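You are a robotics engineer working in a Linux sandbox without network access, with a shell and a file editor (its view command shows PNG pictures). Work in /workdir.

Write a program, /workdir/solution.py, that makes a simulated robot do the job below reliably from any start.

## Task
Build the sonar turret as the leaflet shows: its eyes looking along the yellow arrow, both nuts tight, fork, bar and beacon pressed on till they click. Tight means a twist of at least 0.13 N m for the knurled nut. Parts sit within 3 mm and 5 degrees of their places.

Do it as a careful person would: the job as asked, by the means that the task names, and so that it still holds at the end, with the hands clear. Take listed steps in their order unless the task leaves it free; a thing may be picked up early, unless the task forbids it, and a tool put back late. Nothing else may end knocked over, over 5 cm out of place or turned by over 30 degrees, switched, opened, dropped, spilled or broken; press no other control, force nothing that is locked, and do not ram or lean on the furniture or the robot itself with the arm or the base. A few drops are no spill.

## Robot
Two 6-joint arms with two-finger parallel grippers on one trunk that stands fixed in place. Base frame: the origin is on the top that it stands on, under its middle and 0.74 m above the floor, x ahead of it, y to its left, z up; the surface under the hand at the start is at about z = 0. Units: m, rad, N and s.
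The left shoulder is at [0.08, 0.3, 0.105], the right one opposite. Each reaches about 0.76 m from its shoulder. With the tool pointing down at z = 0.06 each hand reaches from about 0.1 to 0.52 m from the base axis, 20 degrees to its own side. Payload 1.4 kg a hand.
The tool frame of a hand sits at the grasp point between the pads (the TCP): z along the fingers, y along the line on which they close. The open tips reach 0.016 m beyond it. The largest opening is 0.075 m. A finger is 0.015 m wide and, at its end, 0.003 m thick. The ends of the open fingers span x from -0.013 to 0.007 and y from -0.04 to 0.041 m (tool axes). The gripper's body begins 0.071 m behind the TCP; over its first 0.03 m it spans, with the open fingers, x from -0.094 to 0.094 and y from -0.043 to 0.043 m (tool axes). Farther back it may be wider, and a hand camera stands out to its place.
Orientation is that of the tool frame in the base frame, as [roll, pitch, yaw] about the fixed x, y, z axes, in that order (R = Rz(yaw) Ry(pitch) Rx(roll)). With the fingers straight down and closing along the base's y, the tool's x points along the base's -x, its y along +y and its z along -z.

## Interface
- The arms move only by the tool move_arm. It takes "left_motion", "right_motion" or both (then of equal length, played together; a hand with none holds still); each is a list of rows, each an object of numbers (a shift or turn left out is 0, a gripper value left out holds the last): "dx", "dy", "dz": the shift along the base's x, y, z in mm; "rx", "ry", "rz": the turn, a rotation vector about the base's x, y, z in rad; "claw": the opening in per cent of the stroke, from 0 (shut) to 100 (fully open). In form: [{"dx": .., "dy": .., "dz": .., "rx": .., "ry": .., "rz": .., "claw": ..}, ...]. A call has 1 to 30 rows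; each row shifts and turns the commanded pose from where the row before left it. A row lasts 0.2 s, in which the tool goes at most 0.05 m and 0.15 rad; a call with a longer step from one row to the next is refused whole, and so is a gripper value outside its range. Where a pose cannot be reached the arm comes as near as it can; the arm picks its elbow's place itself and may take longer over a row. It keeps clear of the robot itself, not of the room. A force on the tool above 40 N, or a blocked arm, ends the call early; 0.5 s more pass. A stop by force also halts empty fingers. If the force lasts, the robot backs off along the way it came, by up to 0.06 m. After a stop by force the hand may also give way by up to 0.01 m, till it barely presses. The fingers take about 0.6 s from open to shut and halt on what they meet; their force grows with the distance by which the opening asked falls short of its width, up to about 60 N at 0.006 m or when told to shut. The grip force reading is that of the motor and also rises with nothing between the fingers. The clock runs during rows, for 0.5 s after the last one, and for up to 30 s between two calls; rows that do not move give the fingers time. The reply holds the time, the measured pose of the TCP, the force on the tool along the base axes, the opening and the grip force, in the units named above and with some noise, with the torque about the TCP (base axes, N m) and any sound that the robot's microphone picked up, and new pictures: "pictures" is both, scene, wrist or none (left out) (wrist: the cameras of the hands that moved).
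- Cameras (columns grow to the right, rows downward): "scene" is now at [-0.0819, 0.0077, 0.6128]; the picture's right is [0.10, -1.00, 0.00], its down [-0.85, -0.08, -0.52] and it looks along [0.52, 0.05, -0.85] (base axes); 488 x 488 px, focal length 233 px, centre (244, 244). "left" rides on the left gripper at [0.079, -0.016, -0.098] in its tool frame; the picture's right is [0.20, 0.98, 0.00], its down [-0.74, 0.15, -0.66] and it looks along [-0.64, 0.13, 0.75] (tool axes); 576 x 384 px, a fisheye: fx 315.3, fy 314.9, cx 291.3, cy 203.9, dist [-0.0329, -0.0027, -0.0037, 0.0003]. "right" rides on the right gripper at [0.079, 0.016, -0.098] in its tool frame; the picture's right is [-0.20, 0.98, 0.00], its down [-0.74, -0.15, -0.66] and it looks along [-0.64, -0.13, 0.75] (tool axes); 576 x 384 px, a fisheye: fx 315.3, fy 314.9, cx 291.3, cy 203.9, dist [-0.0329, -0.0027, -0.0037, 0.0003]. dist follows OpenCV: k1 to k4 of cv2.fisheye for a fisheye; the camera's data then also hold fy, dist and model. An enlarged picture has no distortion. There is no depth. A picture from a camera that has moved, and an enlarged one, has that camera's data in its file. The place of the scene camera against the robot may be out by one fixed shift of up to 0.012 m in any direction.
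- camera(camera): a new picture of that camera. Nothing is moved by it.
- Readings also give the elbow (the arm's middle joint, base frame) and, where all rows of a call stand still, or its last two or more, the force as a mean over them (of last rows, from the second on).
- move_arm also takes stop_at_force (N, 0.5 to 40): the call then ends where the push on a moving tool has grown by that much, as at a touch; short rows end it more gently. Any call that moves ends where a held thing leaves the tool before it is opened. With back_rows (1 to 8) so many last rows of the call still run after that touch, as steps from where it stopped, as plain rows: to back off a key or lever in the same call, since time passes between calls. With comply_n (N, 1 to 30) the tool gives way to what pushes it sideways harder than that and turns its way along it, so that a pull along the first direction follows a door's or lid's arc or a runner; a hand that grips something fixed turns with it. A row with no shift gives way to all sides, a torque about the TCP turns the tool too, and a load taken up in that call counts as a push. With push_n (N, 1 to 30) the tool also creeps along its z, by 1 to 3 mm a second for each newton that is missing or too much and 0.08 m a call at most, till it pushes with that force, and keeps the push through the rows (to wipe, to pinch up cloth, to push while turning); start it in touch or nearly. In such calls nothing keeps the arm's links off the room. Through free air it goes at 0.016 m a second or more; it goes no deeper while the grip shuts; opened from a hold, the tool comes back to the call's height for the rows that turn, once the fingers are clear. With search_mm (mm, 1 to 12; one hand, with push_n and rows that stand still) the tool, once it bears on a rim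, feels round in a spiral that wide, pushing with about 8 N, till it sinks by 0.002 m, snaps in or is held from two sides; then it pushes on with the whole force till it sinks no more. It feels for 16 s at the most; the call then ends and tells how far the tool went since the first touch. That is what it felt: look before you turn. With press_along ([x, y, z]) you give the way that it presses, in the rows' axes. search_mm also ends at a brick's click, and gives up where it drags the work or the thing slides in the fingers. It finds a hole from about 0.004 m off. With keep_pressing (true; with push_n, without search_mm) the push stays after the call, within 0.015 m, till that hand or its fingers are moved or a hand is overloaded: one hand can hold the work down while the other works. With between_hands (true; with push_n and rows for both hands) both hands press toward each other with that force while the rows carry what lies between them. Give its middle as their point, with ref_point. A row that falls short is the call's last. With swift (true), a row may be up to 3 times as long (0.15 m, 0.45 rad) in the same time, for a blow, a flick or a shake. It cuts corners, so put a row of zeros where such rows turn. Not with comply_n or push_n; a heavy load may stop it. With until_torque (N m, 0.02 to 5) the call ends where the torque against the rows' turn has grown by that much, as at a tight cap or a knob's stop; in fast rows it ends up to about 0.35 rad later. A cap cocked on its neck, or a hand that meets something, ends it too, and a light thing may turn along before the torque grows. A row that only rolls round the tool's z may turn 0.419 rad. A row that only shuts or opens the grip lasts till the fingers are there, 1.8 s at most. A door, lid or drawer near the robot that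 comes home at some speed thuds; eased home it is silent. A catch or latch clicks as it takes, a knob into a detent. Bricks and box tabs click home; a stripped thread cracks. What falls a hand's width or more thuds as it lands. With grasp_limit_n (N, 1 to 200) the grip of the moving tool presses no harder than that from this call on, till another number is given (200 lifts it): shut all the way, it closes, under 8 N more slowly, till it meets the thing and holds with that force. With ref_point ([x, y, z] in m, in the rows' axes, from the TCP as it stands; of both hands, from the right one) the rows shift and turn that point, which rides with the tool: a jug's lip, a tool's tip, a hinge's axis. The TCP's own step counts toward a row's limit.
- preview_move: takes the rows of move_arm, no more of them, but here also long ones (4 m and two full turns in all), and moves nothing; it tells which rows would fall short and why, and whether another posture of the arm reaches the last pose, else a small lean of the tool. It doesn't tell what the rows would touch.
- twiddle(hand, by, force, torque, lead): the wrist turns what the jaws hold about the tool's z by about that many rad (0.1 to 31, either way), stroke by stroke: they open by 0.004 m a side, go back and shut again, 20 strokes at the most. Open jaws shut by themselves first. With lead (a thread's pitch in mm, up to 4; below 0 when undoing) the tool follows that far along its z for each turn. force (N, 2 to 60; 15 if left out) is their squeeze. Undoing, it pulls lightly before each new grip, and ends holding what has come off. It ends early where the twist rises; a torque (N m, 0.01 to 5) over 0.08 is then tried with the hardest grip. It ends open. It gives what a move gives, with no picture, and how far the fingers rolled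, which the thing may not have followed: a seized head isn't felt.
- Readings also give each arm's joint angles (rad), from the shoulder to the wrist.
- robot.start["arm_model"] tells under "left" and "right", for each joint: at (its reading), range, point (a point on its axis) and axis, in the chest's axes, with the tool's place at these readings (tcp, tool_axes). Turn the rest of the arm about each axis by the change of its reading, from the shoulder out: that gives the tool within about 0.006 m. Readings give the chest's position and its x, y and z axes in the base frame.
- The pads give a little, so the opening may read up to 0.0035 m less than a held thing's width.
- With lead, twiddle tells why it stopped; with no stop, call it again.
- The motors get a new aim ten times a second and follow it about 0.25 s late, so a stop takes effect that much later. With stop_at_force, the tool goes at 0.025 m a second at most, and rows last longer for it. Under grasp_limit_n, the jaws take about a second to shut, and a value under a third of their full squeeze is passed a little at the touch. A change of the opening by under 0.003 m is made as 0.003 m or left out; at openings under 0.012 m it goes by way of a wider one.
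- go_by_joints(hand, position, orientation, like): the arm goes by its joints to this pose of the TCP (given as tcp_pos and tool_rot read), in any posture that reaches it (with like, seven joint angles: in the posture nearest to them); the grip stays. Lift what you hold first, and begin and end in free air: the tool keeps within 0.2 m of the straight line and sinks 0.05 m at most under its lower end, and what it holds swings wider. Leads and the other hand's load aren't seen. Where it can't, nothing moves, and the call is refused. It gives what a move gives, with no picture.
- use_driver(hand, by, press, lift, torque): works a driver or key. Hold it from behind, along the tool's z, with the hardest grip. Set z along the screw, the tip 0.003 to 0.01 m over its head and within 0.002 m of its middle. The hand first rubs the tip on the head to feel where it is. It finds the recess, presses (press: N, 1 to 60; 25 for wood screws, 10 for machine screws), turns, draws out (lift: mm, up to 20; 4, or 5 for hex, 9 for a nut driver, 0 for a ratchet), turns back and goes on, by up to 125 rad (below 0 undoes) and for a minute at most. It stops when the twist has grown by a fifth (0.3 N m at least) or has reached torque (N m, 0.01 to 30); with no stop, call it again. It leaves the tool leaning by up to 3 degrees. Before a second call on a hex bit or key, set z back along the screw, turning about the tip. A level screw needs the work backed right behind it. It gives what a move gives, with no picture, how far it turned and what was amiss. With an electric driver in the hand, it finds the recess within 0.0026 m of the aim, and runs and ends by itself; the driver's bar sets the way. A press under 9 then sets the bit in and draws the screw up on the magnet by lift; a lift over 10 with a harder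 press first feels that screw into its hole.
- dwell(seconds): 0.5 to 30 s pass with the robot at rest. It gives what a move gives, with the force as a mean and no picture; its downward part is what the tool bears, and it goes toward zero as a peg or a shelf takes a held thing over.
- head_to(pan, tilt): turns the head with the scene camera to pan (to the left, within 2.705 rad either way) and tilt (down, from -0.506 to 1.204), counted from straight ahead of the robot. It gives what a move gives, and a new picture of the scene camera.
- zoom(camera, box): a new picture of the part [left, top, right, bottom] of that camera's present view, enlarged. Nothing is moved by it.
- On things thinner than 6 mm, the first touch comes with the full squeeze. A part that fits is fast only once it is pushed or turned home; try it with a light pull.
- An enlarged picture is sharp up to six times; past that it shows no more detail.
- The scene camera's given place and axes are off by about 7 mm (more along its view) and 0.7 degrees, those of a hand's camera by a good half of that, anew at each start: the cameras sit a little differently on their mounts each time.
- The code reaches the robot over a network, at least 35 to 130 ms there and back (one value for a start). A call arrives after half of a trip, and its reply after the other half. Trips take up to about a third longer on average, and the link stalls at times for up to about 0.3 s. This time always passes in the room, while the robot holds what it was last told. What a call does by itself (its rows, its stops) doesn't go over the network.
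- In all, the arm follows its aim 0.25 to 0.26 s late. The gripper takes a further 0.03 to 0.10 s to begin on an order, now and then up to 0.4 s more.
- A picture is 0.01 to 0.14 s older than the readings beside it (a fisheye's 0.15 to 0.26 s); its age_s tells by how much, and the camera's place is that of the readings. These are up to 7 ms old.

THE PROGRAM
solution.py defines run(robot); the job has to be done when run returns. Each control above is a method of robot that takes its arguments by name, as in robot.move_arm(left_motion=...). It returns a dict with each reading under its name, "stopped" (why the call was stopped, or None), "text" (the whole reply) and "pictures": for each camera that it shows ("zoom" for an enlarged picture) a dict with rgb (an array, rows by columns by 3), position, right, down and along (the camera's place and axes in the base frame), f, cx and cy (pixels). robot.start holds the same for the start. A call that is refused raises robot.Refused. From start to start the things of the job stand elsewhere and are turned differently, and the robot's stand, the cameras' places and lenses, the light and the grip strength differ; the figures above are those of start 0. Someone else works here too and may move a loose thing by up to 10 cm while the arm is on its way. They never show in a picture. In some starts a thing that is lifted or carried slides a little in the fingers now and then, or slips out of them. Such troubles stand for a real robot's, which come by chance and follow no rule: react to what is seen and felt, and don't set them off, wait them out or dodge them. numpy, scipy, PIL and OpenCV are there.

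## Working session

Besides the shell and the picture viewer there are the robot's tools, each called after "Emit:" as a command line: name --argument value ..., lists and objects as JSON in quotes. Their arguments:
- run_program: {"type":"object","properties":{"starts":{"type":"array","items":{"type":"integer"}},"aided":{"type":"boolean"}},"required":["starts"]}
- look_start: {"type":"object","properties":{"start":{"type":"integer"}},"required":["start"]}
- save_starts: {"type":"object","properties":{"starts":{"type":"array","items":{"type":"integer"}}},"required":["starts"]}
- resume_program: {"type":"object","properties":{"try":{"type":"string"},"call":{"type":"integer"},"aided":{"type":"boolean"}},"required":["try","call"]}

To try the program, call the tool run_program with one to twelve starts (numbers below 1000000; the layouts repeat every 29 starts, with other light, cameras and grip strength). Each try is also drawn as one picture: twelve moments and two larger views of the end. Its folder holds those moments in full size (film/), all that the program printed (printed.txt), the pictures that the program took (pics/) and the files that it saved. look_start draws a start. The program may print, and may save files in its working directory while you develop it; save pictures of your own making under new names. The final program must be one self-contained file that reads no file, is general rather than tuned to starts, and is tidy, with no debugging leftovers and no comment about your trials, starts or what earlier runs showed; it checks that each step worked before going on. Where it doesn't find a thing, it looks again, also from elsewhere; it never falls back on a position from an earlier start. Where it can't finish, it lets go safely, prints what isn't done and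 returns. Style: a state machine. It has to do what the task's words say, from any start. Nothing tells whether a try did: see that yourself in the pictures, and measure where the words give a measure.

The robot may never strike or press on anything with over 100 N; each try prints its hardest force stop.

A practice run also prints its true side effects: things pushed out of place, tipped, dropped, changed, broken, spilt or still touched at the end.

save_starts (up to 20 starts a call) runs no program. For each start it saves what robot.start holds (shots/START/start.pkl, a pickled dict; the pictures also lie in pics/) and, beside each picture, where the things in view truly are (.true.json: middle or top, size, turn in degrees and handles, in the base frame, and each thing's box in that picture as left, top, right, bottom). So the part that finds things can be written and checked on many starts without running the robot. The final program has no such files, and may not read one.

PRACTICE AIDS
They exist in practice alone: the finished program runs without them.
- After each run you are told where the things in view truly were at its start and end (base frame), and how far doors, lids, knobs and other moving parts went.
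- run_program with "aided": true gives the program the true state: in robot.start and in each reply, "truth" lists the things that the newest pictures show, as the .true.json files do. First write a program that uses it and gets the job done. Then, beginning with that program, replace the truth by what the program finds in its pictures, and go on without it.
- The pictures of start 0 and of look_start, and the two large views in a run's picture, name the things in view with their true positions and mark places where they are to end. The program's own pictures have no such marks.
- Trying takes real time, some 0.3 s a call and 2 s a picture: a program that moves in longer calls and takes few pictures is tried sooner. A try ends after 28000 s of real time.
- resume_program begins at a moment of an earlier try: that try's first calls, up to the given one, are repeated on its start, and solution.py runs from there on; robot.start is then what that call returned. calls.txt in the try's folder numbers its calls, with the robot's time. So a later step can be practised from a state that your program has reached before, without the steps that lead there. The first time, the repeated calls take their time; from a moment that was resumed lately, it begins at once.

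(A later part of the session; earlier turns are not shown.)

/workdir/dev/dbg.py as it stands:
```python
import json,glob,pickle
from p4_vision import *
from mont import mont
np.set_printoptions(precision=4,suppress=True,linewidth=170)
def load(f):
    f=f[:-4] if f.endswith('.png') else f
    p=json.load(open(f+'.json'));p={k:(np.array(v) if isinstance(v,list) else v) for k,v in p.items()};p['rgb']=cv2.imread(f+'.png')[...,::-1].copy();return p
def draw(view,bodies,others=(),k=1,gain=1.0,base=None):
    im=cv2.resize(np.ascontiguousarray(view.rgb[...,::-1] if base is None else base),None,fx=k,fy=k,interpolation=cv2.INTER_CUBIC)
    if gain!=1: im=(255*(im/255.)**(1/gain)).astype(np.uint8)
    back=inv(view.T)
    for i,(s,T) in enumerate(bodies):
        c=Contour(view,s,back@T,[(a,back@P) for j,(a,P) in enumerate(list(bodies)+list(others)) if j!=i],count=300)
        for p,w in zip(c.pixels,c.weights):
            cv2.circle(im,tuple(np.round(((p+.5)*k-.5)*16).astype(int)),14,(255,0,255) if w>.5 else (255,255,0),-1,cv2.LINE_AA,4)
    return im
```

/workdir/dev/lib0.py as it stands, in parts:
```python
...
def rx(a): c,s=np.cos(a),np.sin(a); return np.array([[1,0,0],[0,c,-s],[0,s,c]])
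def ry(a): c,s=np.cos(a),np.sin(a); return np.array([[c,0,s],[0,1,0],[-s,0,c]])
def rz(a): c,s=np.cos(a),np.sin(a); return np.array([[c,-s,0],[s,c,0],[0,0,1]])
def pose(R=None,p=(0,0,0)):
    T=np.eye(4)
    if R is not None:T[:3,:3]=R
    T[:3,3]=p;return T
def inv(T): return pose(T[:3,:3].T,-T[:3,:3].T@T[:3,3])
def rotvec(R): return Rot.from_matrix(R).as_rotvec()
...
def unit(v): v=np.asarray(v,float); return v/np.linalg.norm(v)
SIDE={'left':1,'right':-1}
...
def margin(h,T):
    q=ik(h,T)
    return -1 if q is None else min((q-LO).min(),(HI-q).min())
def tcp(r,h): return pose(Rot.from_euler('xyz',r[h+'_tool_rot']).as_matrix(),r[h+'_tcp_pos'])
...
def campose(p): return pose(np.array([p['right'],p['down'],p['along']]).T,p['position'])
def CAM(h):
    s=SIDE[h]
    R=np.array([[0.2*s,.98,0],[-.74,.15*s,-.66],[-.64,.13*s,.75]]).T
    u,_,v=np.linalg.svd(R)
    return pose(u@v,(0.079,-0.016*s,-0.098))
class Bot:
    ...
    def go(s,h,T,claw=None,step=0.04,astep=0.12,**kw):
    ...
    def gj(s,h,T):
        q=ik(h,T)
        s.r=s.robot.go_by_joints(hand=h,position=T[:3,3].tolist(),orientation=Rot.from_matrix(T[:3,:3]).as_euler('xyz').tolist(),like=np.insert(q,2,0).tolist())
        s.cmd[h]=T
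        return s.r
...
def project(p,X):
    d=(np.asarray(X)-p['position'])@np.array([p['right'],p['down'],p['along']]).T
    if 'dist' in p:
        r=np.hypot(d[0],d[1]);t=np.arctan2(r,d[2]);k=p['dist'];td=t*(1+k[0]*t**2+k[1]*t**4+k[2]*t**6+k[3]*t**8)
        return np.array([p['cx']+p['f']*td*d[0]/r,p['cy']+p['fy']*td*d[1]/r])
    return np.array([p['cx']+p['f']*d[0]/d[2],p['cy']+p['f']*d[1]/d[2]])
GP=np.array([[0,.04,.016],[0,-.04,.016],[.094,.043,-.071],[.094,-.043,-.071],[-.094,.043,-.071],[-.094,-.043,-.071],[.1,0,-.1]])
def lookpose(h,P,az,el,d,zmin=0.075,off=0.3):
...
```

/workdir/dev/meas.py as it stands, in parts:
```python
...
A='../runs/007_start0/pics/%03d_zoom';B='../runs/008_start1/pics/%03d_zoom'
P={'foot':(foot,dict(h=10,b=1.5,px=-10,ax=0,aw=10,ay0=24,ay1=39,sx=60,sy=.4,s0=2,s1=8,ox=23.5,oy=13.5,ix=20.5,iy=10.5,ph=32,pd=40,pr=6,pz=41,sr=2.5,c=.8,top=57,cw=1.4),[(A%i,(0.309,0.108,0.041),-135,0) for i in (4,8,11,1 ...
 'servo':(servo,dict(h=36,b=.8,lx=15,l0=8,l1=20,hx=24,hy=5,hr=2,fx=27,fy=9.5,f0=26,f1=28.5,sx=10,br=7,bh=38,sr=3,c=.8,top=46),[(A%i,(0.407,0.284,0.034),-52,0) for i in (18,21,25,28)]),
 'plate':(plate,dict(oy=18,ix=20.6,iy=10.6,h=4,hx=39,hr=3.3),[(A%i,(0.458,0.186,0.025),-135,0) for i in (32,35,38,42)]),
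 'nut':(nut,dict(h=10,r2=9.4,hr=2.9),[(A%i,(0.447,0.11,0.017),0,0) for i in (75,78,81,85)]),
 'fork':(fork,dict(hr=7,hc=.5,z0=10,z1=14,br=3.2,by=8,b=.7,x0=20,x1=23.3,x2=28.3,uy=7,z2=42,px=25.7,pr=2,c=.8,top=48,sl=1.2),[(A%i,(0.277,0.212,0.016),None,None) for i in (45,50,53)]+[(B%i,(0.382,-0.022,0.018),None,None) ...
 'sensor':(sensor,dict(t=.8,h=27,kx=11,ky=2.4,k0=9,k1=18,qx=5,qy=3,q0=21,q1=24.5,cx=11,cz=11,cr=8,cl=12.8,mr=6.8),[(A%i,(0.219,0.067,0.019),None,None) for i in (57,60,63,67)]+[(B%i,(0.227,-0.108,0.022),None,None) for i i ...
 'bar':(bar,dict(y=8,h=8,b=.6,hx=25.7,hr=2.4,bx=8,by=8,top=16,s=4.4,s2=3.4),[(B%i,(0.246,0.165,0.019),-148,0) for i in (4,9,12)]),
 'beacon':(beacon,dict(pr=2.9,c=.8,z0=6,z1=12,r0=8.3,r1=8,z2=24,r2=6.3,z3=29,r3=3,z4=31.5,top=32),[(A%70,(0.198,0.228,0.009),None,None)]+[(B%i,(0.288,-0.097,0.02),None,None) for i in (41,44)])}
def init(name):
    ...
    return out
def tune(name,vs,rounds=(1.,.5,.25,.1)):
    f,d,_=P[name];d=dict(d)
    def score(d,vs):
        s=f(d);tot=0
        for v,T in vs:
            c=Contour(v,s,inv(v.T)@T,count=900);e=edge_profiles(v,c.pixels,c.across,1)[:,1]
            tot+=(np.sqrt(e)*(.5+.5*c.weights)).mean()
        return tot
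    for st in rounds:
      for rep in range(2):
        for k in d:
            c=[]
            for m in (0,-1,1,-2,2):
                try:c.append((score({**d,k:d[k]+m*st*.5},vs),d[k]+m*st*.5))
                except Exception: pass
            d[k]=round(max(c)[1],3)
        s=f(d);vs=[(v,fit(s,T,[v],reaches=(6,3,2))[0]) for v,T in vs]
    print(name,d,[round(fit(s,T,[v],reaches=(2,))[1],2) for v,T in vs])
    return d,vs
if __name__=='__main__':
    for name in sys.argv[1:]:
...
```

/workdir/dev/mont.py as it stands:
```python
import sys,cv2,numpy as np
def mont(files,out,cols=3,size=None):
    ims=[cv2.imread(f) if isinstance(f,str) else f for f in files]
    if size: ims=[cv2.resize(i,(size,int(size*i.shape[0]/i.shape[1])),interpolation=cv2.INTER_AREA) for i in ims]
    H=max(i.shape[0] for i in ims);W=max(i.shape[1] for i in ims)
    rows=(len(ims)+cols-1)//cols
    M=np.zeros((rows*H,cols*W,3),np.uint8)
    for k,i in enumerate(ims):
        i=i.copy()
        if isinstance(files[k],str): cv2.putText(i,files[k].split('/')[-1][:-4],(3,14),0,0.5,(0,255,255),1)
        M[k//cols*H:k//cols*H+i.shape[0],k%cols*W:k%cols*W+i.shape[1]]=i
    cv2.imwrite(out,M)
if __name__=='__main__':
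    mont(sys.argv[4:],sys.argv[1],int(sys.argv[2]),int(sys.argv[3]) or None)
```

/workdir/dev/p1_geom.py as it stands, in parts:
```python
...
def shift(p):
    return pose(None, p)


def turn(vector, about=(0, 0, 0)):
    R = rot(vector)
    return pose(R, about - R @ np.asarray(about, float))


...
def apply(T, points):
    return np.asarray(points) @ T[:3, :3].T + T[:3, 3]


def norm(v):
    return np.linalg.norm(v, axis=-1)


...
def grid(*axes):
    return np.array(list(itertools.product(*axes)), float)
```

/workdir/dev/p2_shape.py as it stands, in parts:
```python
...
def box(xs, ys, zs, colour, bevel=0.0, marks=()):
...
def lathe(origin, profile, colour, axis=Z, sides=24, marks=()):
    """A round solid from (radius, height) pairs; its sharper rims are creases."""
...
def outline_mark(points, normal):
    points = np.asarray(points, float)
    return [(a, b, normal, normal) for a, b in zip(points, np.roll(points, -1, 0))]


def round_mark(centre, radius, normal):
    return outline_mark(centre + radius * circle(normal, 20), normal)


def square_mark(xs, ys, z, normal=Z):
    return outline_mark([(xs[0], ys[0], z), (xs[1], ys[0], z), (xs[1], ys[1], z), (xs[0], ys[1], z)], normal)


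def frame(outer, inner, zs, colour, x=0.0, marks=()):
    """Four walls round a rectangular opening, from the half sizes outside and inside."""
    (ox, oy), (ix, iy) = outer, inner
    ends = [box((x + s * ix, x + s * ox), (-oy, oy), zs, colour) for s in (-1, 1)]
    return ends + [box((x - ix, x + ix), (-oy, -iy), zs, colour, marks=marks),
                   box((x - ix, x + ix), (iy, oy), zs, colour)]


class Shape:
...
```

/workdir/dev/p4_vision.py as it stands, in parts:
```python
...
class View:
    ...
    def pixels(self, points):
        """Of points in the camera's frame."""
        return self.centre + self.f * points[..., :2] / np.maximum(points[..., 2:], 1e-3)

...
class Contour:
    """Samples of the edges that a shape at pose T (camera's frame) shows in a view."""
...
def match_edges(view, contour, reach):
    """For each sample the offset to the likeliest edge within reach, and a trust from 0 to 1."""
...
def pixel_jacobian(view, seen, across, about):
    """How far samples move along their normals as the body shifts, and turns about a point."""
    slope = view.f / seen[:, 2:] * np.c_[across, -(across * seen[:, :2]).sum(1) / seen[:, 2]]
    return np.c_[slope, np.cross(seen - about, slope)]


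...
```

View /workdir/pics/m1.png

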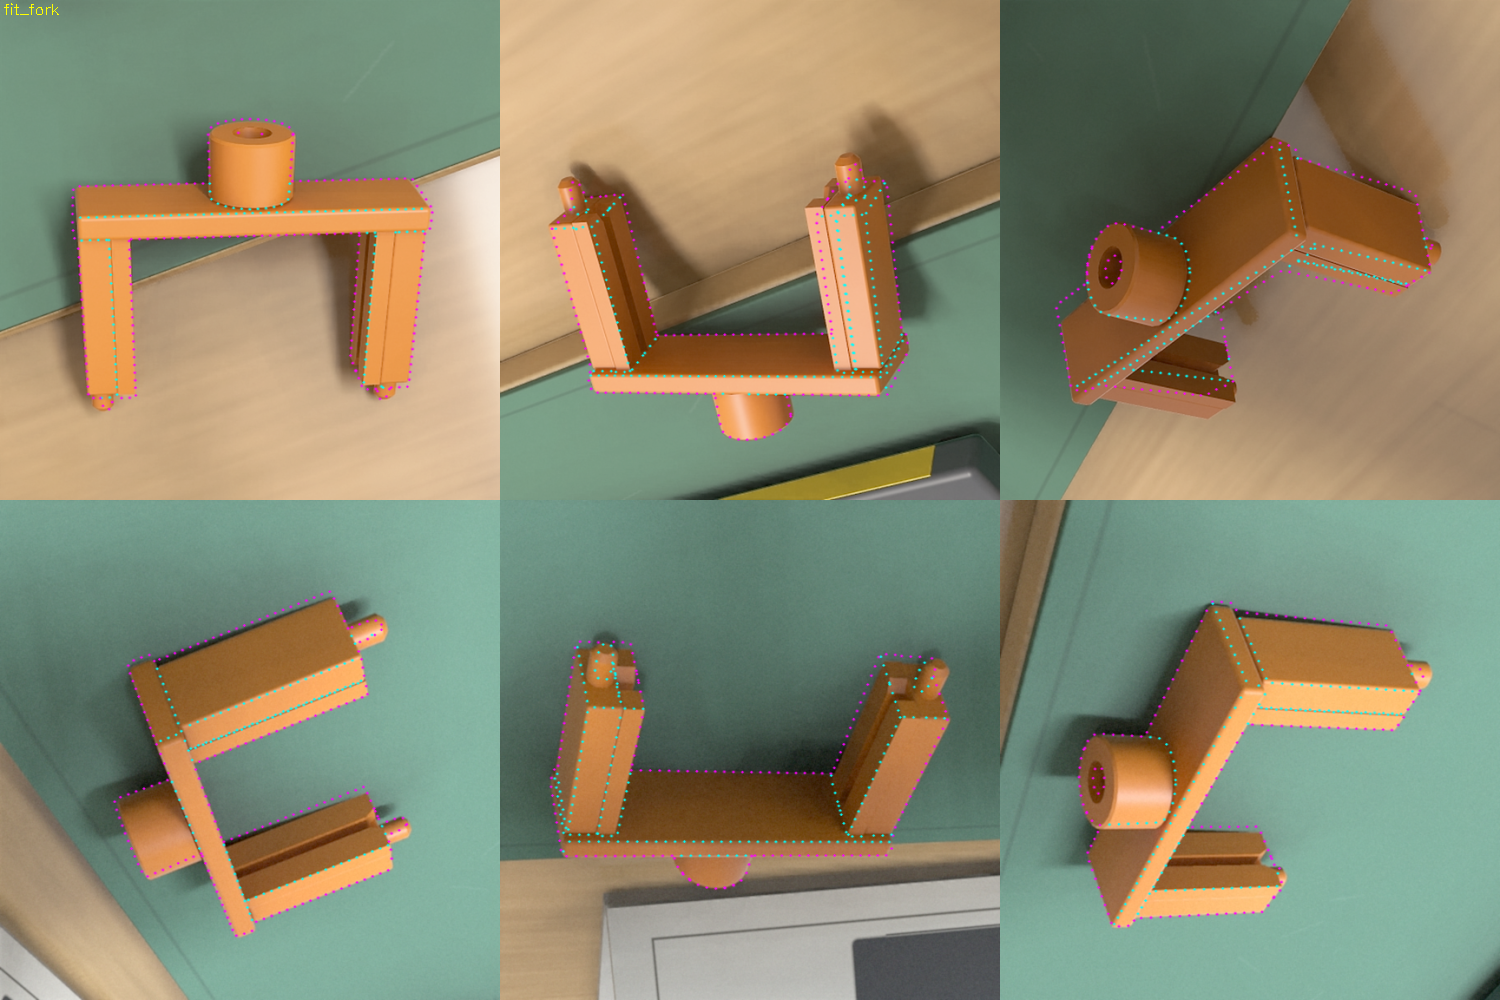

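View /workdir/pics/m3.png

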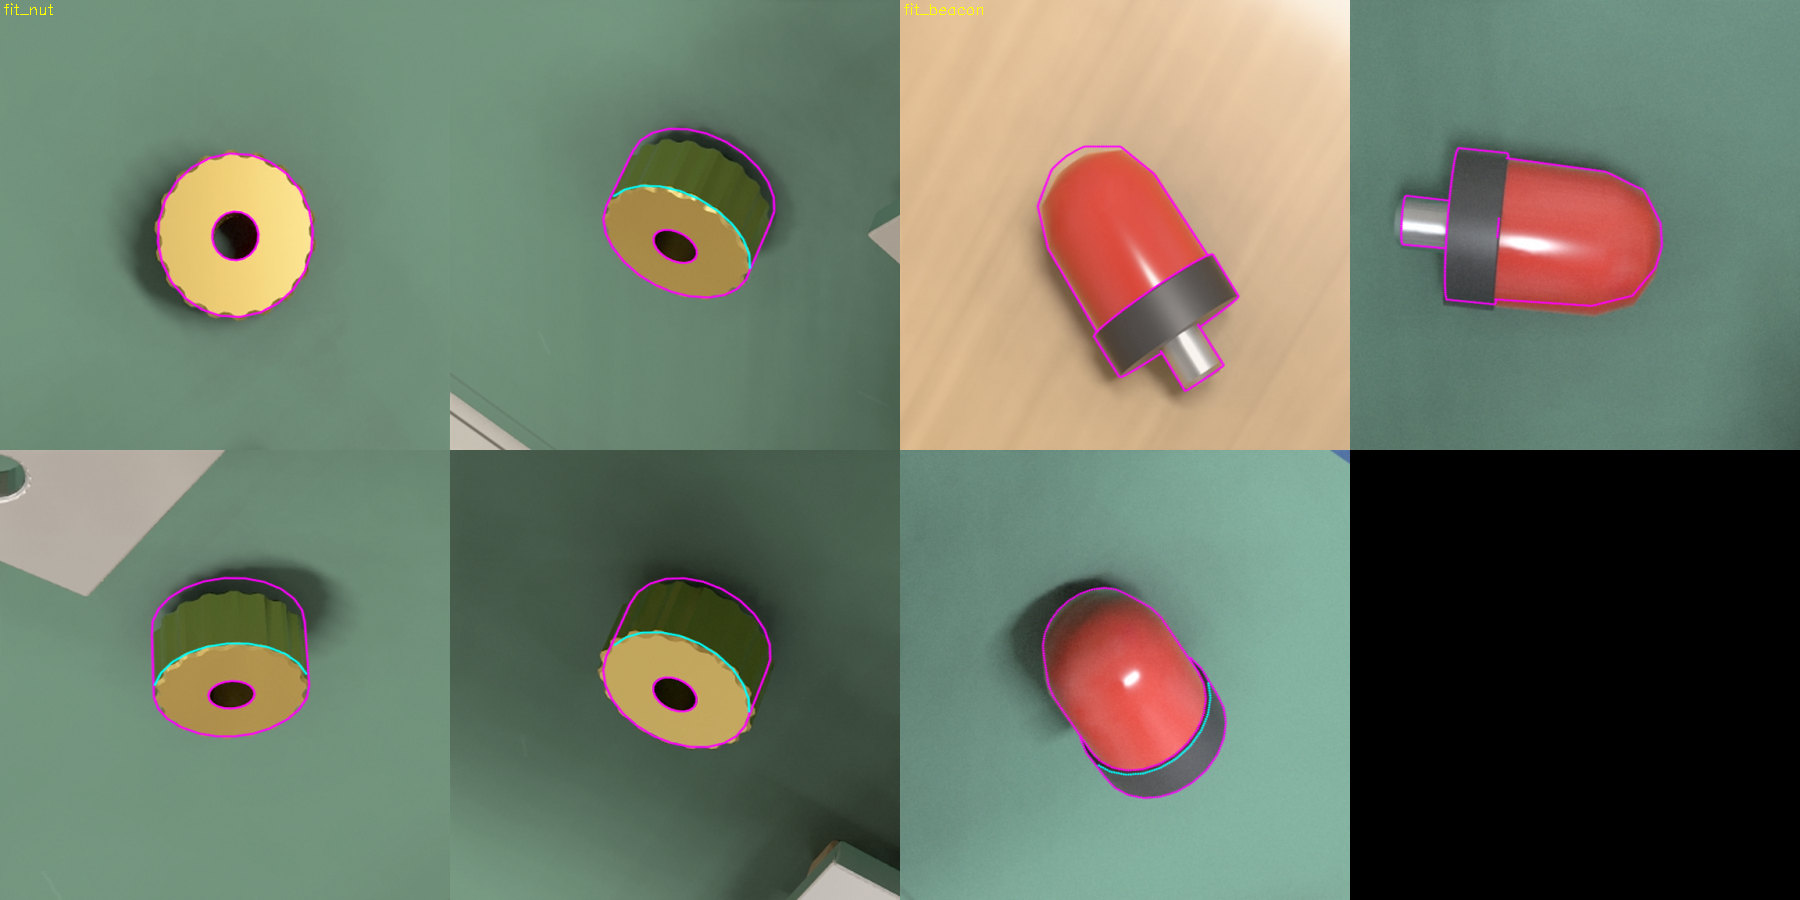

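```bash
cd /workdir/dev; python3 - <<'E'
s=open('meas.py').read()
s=s.replace("dict(hr=7,hc=.5,z0=10,z1=14,br=3.2,by=8,b=.7,x0=20,x1=23.3,x2=28.3,uy=7,z2=42,px=25.7,pr=2,c=.8,top=48,sl=1.2)","dict(hr=7,hc=.4,z0=9,z1=13,br=3.2,by=8,b=.7,x0=20.5,x1=23.5,x2=28.5,uy=6,z2=42,px=26,pr=2,c=.8,top=48,sl=1.2)")
s=s.replace("dict(h=10,r2=9.4,hr=2.9)","dict(h=8,r2=9.2,hr=2.8)").replace("r0=8.3,r1=8,z2=24,r2=6.3,z3=29,r3=3,z4=31.5,top=32","r0=8.5,r1=8.5,z2=24,r2=6.6,z3=28.5,r3=3,z4=31,top=32").replace("z0=6,z1=12","z0=6,z1=11.5")
s=s.replace("cx=11,cz=11,cr=8","cx=11.5,cz=12.7,cr=8").replace("k0=9,k1=18","k0=8.5,k1=17.5").replace("l0=8,l1=20","l0=6.5,l1=18.5").replace("hx=39,hr=3.3","hx=40,hr=3.1").replace("hx=25.7,hr=2.4,bx=8,by=8","hx=26.2,hr=2.3,bx=7.5,by=7.5").replace("aw=10,ay0","aw=11,ay0").replace("s=4.4,s2=3.4","s=4.2,s2=3.2")
a=s.index('def tune');b=s.index("if __name__")
s=s[:a]+'''def tune(name,vs):
    from scipy.spatial import cKDTree
    f,d0,_=P[name];d=dict(d0);keys=list(d)
    for reach in (10,8,6,4,4,3,3,2):
        s=f(d);pert=[f({**d,k:d[k]+.1}) for k in keys];n=len(keys)
        H=np.zeros((n+6*len(vs),)*2);g=np.zeros(len(H))
        for j,(v,T) in enumerate(vs):
            Tc=inv(v.T)@T;c=Contour(v,s,Tc,count=700);off,tr=match_edges(v,c,reach)
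            J=np.zeros((len(off),len(H)))
            for i,sp in enumerate(pert):
                c2=Contour(v,sp,Tc,count=3000)
                key=lambda c:np.c_[c.pixels,8*(c.across[:,0]**2-c.across[:,1]**2),16*c.across[:,0]*c.across[:,1]]
                dist,k=cKDTree(key(c2)).query(key(c));e=((c2.pixels[k]-c.pixels)*c2.across[k]).sum(1)*np.sign((c2.across[k]*c.across).sum(1))
                J[:,i]=np.where(dist<2.5,e,0)/.1
            J[:,n+6*j:n+6*j+6]=pixel_jacobian(v,apply(Tc,c.points),c.across,apply(Tc,s.centre))
            w=tr*(.5+.5*c.weights)/(1+(off/(.4*reach+.2))**2)**2
            H+=J.T@(J*w[:,None]);g+=J.T@(w*off)
        H[range(n),range(n)]+=30;g[:n]+=30*np.array([d0[k]-d[k] for k in keys])
        H[range(n,len(H)),range(n,len(H))]+=50
        x=np.linalg.solve(H,g)
        for i,k in enumerate(keys):d[k]=round(float(d[k]+x[i]),2)
        new=[]
        for j,(v,T) in enumerate(vs):
            Tc=inv(v.T)@T;st=x[n+6*j:n+6*j+6];new.append((v,v.T@shift(st[:3])@turn(st[3:],apply(Tc,s.centre))@Tc))
        vs=new
    print(name,d,[round(float(fit(s,T,[v],reaches=(2,))[1]),2) for v,T in vs])
    return d,vs
'''+s[b:]
open('meas.py','w').write(s)
E
export OMP_NUM_THREADS=1 OPENBLAS_NUM_THREADS=1; (python3 meas.py foot servo plate nut bar beacon > m1.txt &  python3 meas.py fork sensor > m2.txt; wait); cat m1.txt m2.txt | grep '{'
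cd ..; cat > solution.py <<'E'
import sys;sys.path.insert(0,'/workdir/dev')
from lib0 import *
def run(robot):
    b=Bot(robot);h='left'
    b.go(h,pose(ry(-0.5)@np.diag([-1,1,-1]),(0.3,0.3,0.2)))
    P=np.array([0.235, 0.173, 0.006]);a0=np.arctan2(0.3-P[1],0.06-P[0])
    for da,el in ((0,1.5),(0,0.8),(-1.3,0.65),(1.3,0.65)):
        for dd in (0,0.02,0.04,0.06):
            T=lookpose(h,P,a0+da,el,0.2+dd,zmin=0.08)
            if T is not None:break
        if T is None:continue
        try:b.gj(h,T)
        except robot.Refused as e: print(e);continue
        p=robot.move_arm(left_motion=[{}],pictures='wrist')['pictures'][h];u,v=project(p,P)
        robot.zoom(camera=h,box=[int(u-48),int(v-48),int(u+48),int(v+48)])
E
```

```text
foot {'h': 10.19, 'b': 1.62, 'px': -10.08, 'ax': -0.01, 'aw': 11.23, 'ay0': 23.96, 'ay1': 39.03, 'sx': 60.24, 'sy': 0.18, 's0': 1.31, 's1': 8.85, 'ox': 23.67, 'oy': 13.6, 'ix': 20.83, 'iy': 10.72, 'ph': 32.12, 'pd': 40.16, 'pr': 5.99, 'pz': 41.0, 'sr': 2.5, 'c': 1.0, 'top': 56.24, 'cw': 0.98} [0.77, 0.85, 0.79, 0.79]
servo {'h': 36.67, 'b': 1.38, 'lx': 15.01, 'l0': 6.76, 'l1': 18.76, 'hx': 23.98, 'hy': 4.99, 'hr': 2.04, 'fx': 27.0, 'fy': 9.45, 'f0': 26.32, 'f1': 28.71, 'sx': 9.98, 'br': 6.9, 'bh': 38.98, 'sr': 2.96, 'c': 0.88, 'top': 46.14} [0.9, 0.84, 0.89, 0.87]
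plate {'oy': 17.81, 'ix': 20.89, 'iy': 10.74, 'h': 4.1, 'hx': 40.14, 'hr': 3.17} [0.95, 0.65, 0.41, 0.66]
nut {'h': 7.88, 'r2': 9.47, 'hr': 2.84} [0.67, 0.64, 0.66, 0.63]
bar {'y': 8.06, 'h': 8.0, 'b': 0.64, 'hx': 26.31, 'hr': 2.34, 'bx': 7.52, 'by': 7.49, 'top': 16.12, 's': 4.24, 's2': 3.27} [0.91, 0.88, 0.61]
beacon {'pr': 3.03, 'c': 0.69, 'z0': 5.59, 'z1': 11.62, 'r0': 8.49, 'r1': 8.25, 'z2': 23.85, 'r2': 6.53, 'z3': 28.26, 'r3': 2.85, 'z4': 30.42, 'top': 30.85} [0.9, 0.91, 0.9]
fork {'hr': 7.01, 'hc': 0.36, 'z0': 9.68, 'z1': 13.79, 'br': 3.18, 'by': 7.84, 'b': 0.93, 'x0': 20.47, 'x1': 23.67, 'x2': 28.94, 'uy': 5.89, 'z2': 41.8, 'px': 26.17, 'pr': 1.96, 'c': 0.91, 'top': 47.34, 'sl': 1.03} [0.86, 0.37, 0.55, 0.77, 0.82, 0.76]
sensor {'t': 0.73, 'h': 27.09, 'kx': 10.96, 'ky': 2.56, 'k0': 8.36, 'k1': 17.14, 'qx': 4.99, 'qy': 2.68, 'q0': 21.29, 'q1': 24.33, 'cx': 11.42, 'cz': 13.02, 'cr': 7.96, 'cl': 12.67, 'mr': 6.59} [0.87, 0.91, 0.62, 0.67, 0.91, 0.9, 0.87, 0.7, 0.79]
```

Emit:
run_program --starts '[25]'

```text
start 25: the program ran to its end; ended at 11 s after 13 calls; force stops 0; side effects: none; picture: runs/010_start25/film.png
truly, at the start (base frame, m): turret foot middle [0.352, 0.123, 0.041], turned -137.0 degrees; blue pan servo middle [0.45, 0.254, 0.034], turned -67.0 degrees; clamp plate middle [0.503, 0.196, 0.025], turned -137.0 degrees; sonar sensor middle [0.256, 0.072, 0.022], turned 149.0 degrees; knurled nut middle [0.516, 0.269, 0.017], turned -54.0 degrees; knurled nut middle [0.235, 0.173, 0.006], turned 87.0 degrees; sensor fork middle [0.118, -0.101, 0.007], turned 117.0 degrees; top bar middle [0.266, -0.059, 0.019], turned -137.0 degrees; red beacon middle [0.338, 0.227, 0.02], turned 163.0 degrees; turret parts board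 middle [0.382, 0.091, 0.013], turned -137.0 degrees; leaflet middle [0.539, -0.079, 0.133], turned -137.0 degrees; teal club t-shirt middle [0.695, 0.439, 0.043], its own corners (two of the hem, then the upper outer ends) [[0.779, 0.532, 0.009], [0.692, 0.413, 0.002], [0.69, 0.582, 0.003], [0.797, 0.453, 0.001]], the middle of its top edge [0.583, 0.367, 0.011], 13% lying open
truly, at the end (base frame, m): turret foot middle [0.352, 0.123, 0.041], turned -137.0 degrees; blue pan servo middle [0.45, 0.254, 0.034], turned -67.0 degrees; clamp plate middle [0.503, 0.196, 0.025], turned -137.0 degrees; sonar sensor middle [0.256, 0.072, 0.022], turned 149.0 degrees; knurled nut middle [0.516, 0.269, 0.017], turned -54.0 degrees; knurled nut middle [0.235, 0.173, 0.006], turned 87.0 degrees; sensor fork middle [0.118, -0.101, 0.007], turned 117.0 degrees; top bar middle [0.266, -0.059, 0.019], turned -137.0 degrees; red beacon middle [0.338, 0.227, 0.02], turned 163.0 degrees; turret parts board middle [0.382, 0.091, 0.013], turned -137.0 degrees; leaflet middle [0.539, -0.079, 0.133], turned -137.0 degrees
```

```bash
cd /workdir; python3 dev/mont.py pics/m1.png 4 450 runs/010_start25/pics/*zoom.png
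python3 - <<'E'
import json,glob,collections
S=collections.defaultdict(set)
for f in glob.glob('shots/*/pics/*.true.json'):
    for t in json.load(open(f))['things']:
        S[t['name']].add(tuple(t.get('size',())))
print(S)
E
python3 dev/mont.py pics/m2.png 6 330 $(for i in $(seq 2 25); do echo shots/$i/pics/000_scene.png; done)
```

```text
defaultdict(<class 'set'>, {'turret foot': {(0.14, 0.084, 0.059)}, 'blue pan servo': {(0.054, 0.02, 0.046)}, 'clamp plate': {(0.102, 0.036, 0.004)}, 'sonar sensor': {(0.046, 0.016, 0.027)}, 'knurled nut': {(0.02, 0.02, 0.012)}, 'sensor fork': {(0.058, 0.016, 0.048)}, 'top bar': {(0.062, 0.016, 0.016)}, 'red beacon': {(0.018, 0.018, 0.032)}, 'leaflet': {(0.42, 0.193, 0.265)}, 'turret parts board': {(0.5, 0.27, 0.025)}, 'teal club t-shirt': {()}})
```

View /workdir/pics/m1.png

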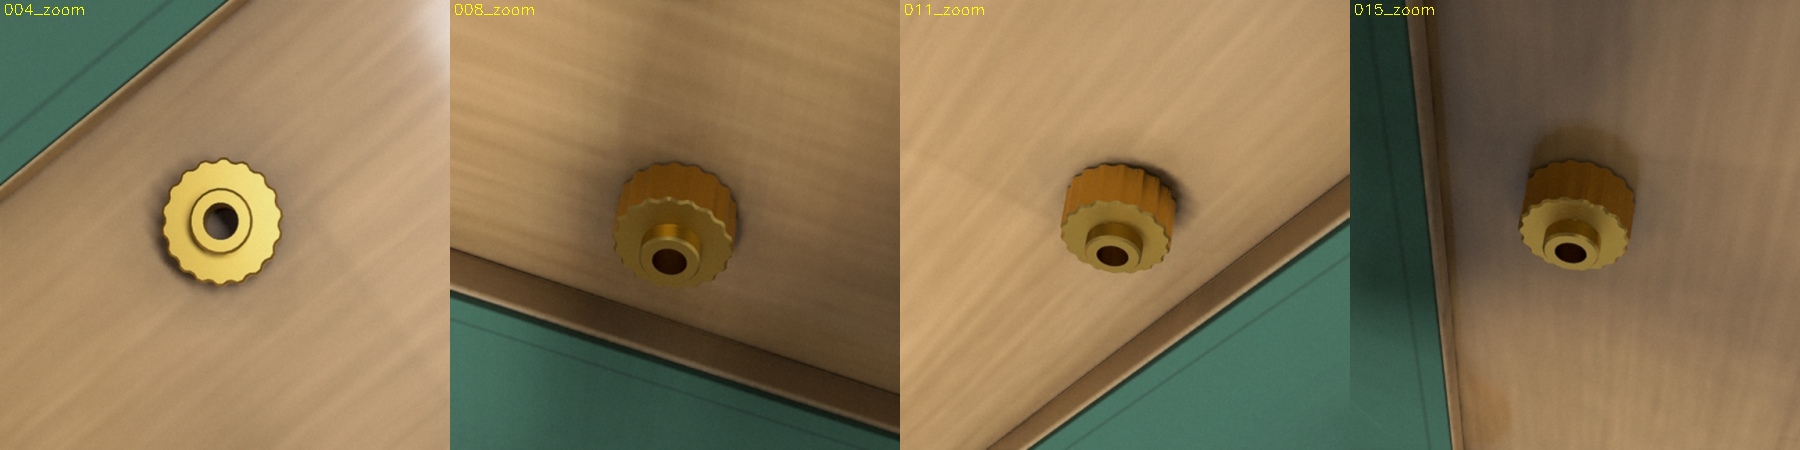

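View /workdir/pics/m2.png

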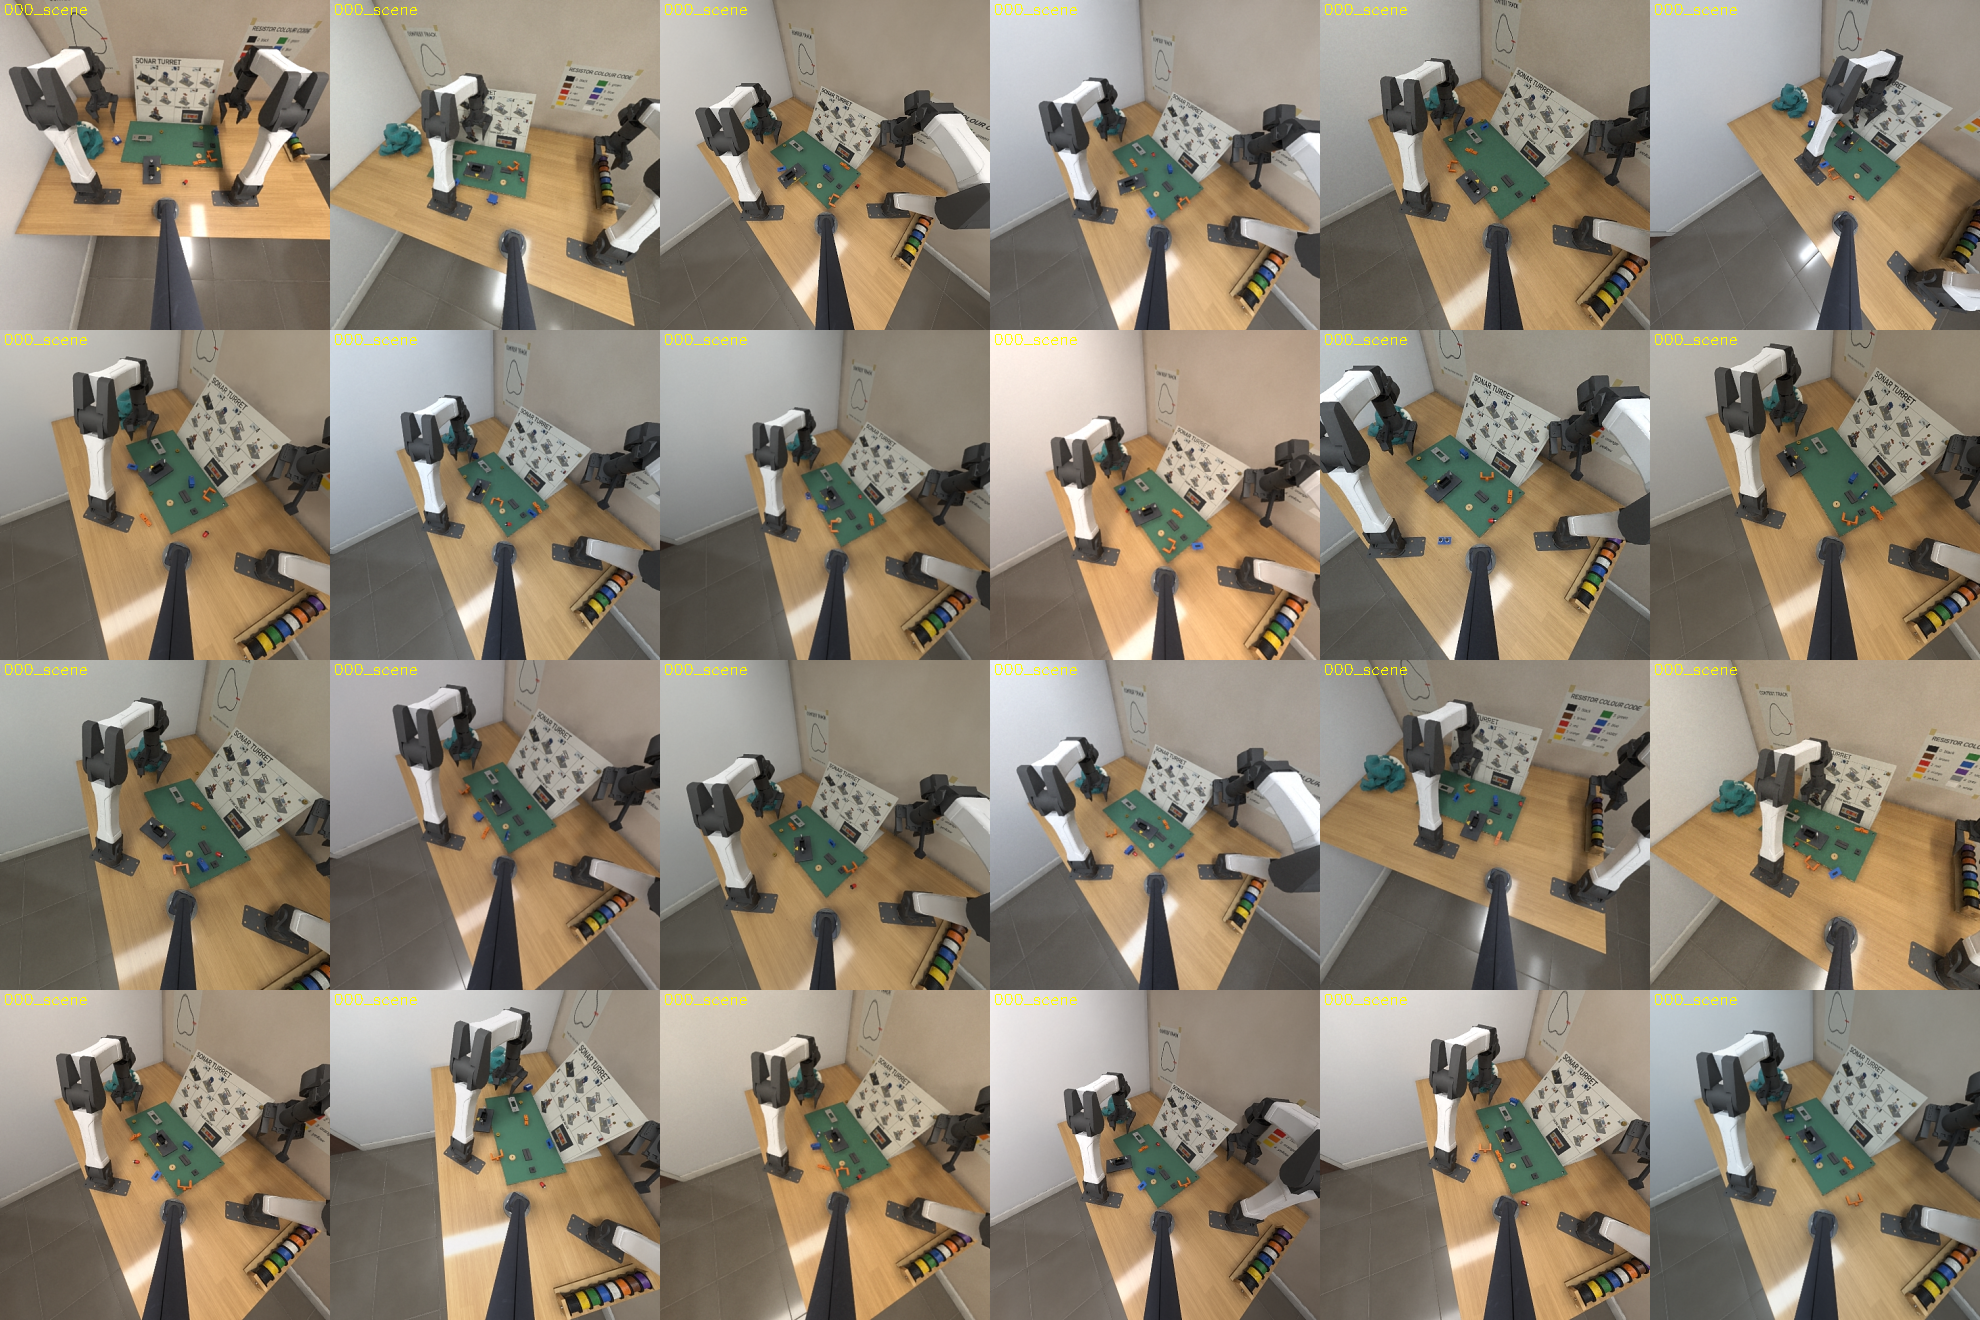

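```bash
cd /workdir
cat > dev/p3_parts.py <<'E'
from p2_shape import *


# ---------------------------------------------------------------- the parts, in mm, each upright on z = 0

ORIGIN = np.zeros(3)
SIDES = (-1, 1)
POCKET_X, STUD_SPAN, PIN_SPAN = -10, 40.1, 26.2


def at(x=0.0, y=0.0, z=0.0):
    return np.array([x, y, z], float)


def make_foot():
    arrow = outline_mark([(-11.2, -24, 10.15), (11.2, -24, 10.15), (0, -39, 10.15)], Z)
    rim = square_mark((POCKET_X - 21.7, POCKET_X + 21.7), (-11.7, 11.7), 32)
    solids = [box((-70, 70), (-42, 42), (0, 10.1), 'grey', 1.6, arrow),
              box((-60, 60), (-42.2, -41), (1.3, 8.8), 'yellow')]
    solids += frame((23.6, 13.6), (20.7, 10.7), (10.1, 32), 'black', POCKET_X, rim)
    for s in SIDES:
        base = at(POCKET_X + s * STUD_SPAN)
        solids += [lathe(base, [(6, 10.1), (6, 41)], 'steel'),
                   lathe(base, [(2.5, 41), (2.5, 55.2), (1.5, 56.2)], 'steel', sides=12)]
    return Shape(solids)


def make_servo():
    label = outline_mark([(-15, -10.05, 6.7), (15, -10.05, 6.7), (15, -10.05, 18.7), (-15, -10.05, 18.7)], -Y)
    holes = [m for x, y in grid((-24, 24), (-5, 5)) for m in round_mark(at(x, y, 28.75), 2, Z)]
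    return Shape([box((-20, 20), (-10, 10), (0, 36.6), 'blue', 1.3, label),
                  box((-27, 27), (-9.5, 9.5), (26.3, 28.7), 'blue', 0.4, holes),
                  lathe(at(10), [(6.9, 36.6), (6.9, 38.9)], 'blue'),
                  lathe(at(10), [(3, 38.9), (3, 45.2), (2.1, 46.1)], 'brass', sides=16)])


def make_plate():
    holes = [m for s in SIDES for z, normal in ((4, Z), (0, -Z))
             for m in round_mark(at(s * STUD_SPAN, 0, z), 3.15, normal)]
    return Shape(frame((51, 17.8), (20.85, 10.75), (0, 4), 'steel', marks=holes))


def make_nut():
    return Shape([lathe(ORIGIN, [(9.75, 4), (9.75, 11.6), (9.4, 12)], 'brass',
                        marks=round_mark(at(z=12), 2.8, Z)),
                  lathe(ORIGIN, [(4.7, 0), (5, 0.3), (5, 4)], 'brass', sides=16,
                        marks=round_mark(ORIGIN, 2.8, -Z))])


def make_fork():
    solids = [lathe(ORIGIN, [(6.6, 0), (7, 0.4), (7, 9.8)], 'orange', marks=round_mark(ORIGIN, 3.2, -Z)),
              box((-29, 29), (-7.9, 7.9), (9.8, 13.8), 'orange', 0.9)]
    for s in SIDES:
        solids += [box((s * 23.6, s * 28.9), (-5.9, 5.9), (13.8, 41.8), 'orange', 0.4),
                   lathe(at(s * PIN_SPAN), [(2, 41.8), (2, 46.5), (1.1, 47.4)], 'orange', sides=12)]
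        solids += [box((s * 20.5, s * 23.6), (t * 1.2, t * 5.9), (13.8, 41.8), 'orange') for t in SIDES]
    return Shape(solids)


def make_sensor():
    eyes = [lathe(at(s * 11.45, 0, 13), [(8, 0.8), (8, 12.7)], 'steel', -Y,
                  marks=round_mark(at(s * 11.45, -12.7, 13), 6.6, -Y)) for s in SIDES]
    return Shape([box((-23, 23), (-0.8, 0.8), (0, 27), 'blue'),
                  box((-11, 11), (0.8, 3.3), (8.4, 17.2), 'black'),
                  box((-5, 5), (-3.5, -0.8), (21.3, 24.3), 'steel', 1.0)] + eyes)


def make_bar():
    holes = [m for s in SIDES for z, normal in ((8, Z), (0, -Z))
             for m in round_mark(at(s * PIN_SPAN, 0, z), 2.3, normal)]
    socket = square_mark((-4.25, 4.25), (-4.25, 4.25), 16) + square_mark((-3.25, 3.25), (-3.25, 3.25), 15.2)
    return Shape([box((-31, 31), (-8, 8), (0, 8), 'orange', 0.6, holes),
                  box((-7.5, 7.5), (-7.5, 7.5), (8, 16), 'orange', marks=socket)])


def make_beacon():
    return Shape([lathe(ORIGIN, [(2.3, 0), (3, 0.7), (3, 5.6)], 'steel', sides=16),
                  lathe(ORIGIN, [(9, 5.6), (9, 11.6)], 'black'),
                  lathe(ORIGIN, [(8.5, 11.6), (8.25, 23.85), (6.5, 28.3), (2.85, 30.4), (0.1, 30.85)], 'red')])


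SHAPES = {'foot': make_foot(), 'servo': make_servo(), 'plate': make_plate(), 'nut': make_nut(),
          'fork': make_fork(), 'sensor': make_sensor(), 'bar': make_bar(), 'beacon': make_beacon()}
E
cat > solution.py <<'E'
import sys;sys.path.insert(0,'/workdir/dev')
from lib0 import *
import time
def run(robot):
    b=Bot(robot);rng=np.random.default_rng(1);log=[]
    th={t['name']:t for t in robot.start['truth']}
    P=np.array(th['turret foot']['centre']);B=th['turret parts board'];yb=np.radians(B['yaw']);nb=np.array([-np.sin(yb),np.cos(yb),0])
    t0=time.time()
    for h in ('left',):
        b.go(h,pose(ry(-0.5)@np.diag([-1,1,-1]),(0.25,0.3*SIDE[h],0.2)))
        n=0
        while n<24:
            az=rng.uniform(-np.pi,np.pi);el=rng.uniform(0.3,1.5);d=rng.uniform(0.2,0.3)
            v=-np.array([np.cos(az)*np.cos(el),np.sin(az)*np.cos(el),np.sin(el)])
            x=unit(np.cross(v,[1,.3,.1]));R=np.array([x,np.cross(v,x),v]).T@rz(rng.uniform(0,6.3))@rx(-0.3)
            T=pose(R,P-d*v)@inv(CAM(h))
            G=GP@T[:3,:3].T+T[:3,3]
            if margin(h,T)<0.1 or G[:,2].min()<0.11 or ((G-B['centre'])@nb).max()>0.12:continue
            if np.linalg.norm(rotvec(T[:3,:3]@b.cmd[h][:3,:3].T))>1.3:continue
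            try:b.gj(h,T)
            except robot.Refused as e: continue
            n+=1
            for k in range(2 if n%3==0 else 1):
                if k:
                    w=rng.normal(size=6);s=dict(zip(('dx','dy','dz','rx','ry','rz'),w*[5,5,3,.04,.04,.04]))
                    robot.move_arm(**{h+'_motion':[s,s,{},{},{a:-c for a,c in s.items()},{a:-c for a,c in s.items()}]})
                r=robot.move_arm(**{h+'_motion':[{}]})
                z=robot.zoom(camera=h,box=[171,0,411,240])['pictures']['zoom']
                log.append((h,{a:c for a,c in r.items() if a.startswith(h)},z,T))
    print('real',time.time()-t0)
    pickle.dump((th,log,{h:inv(tcp(robot.start,h))@campose(robot.start['pictures'][h]) for h in SIDE}),open('log.pkl','wb'))
E
```

```text
(no output)
```

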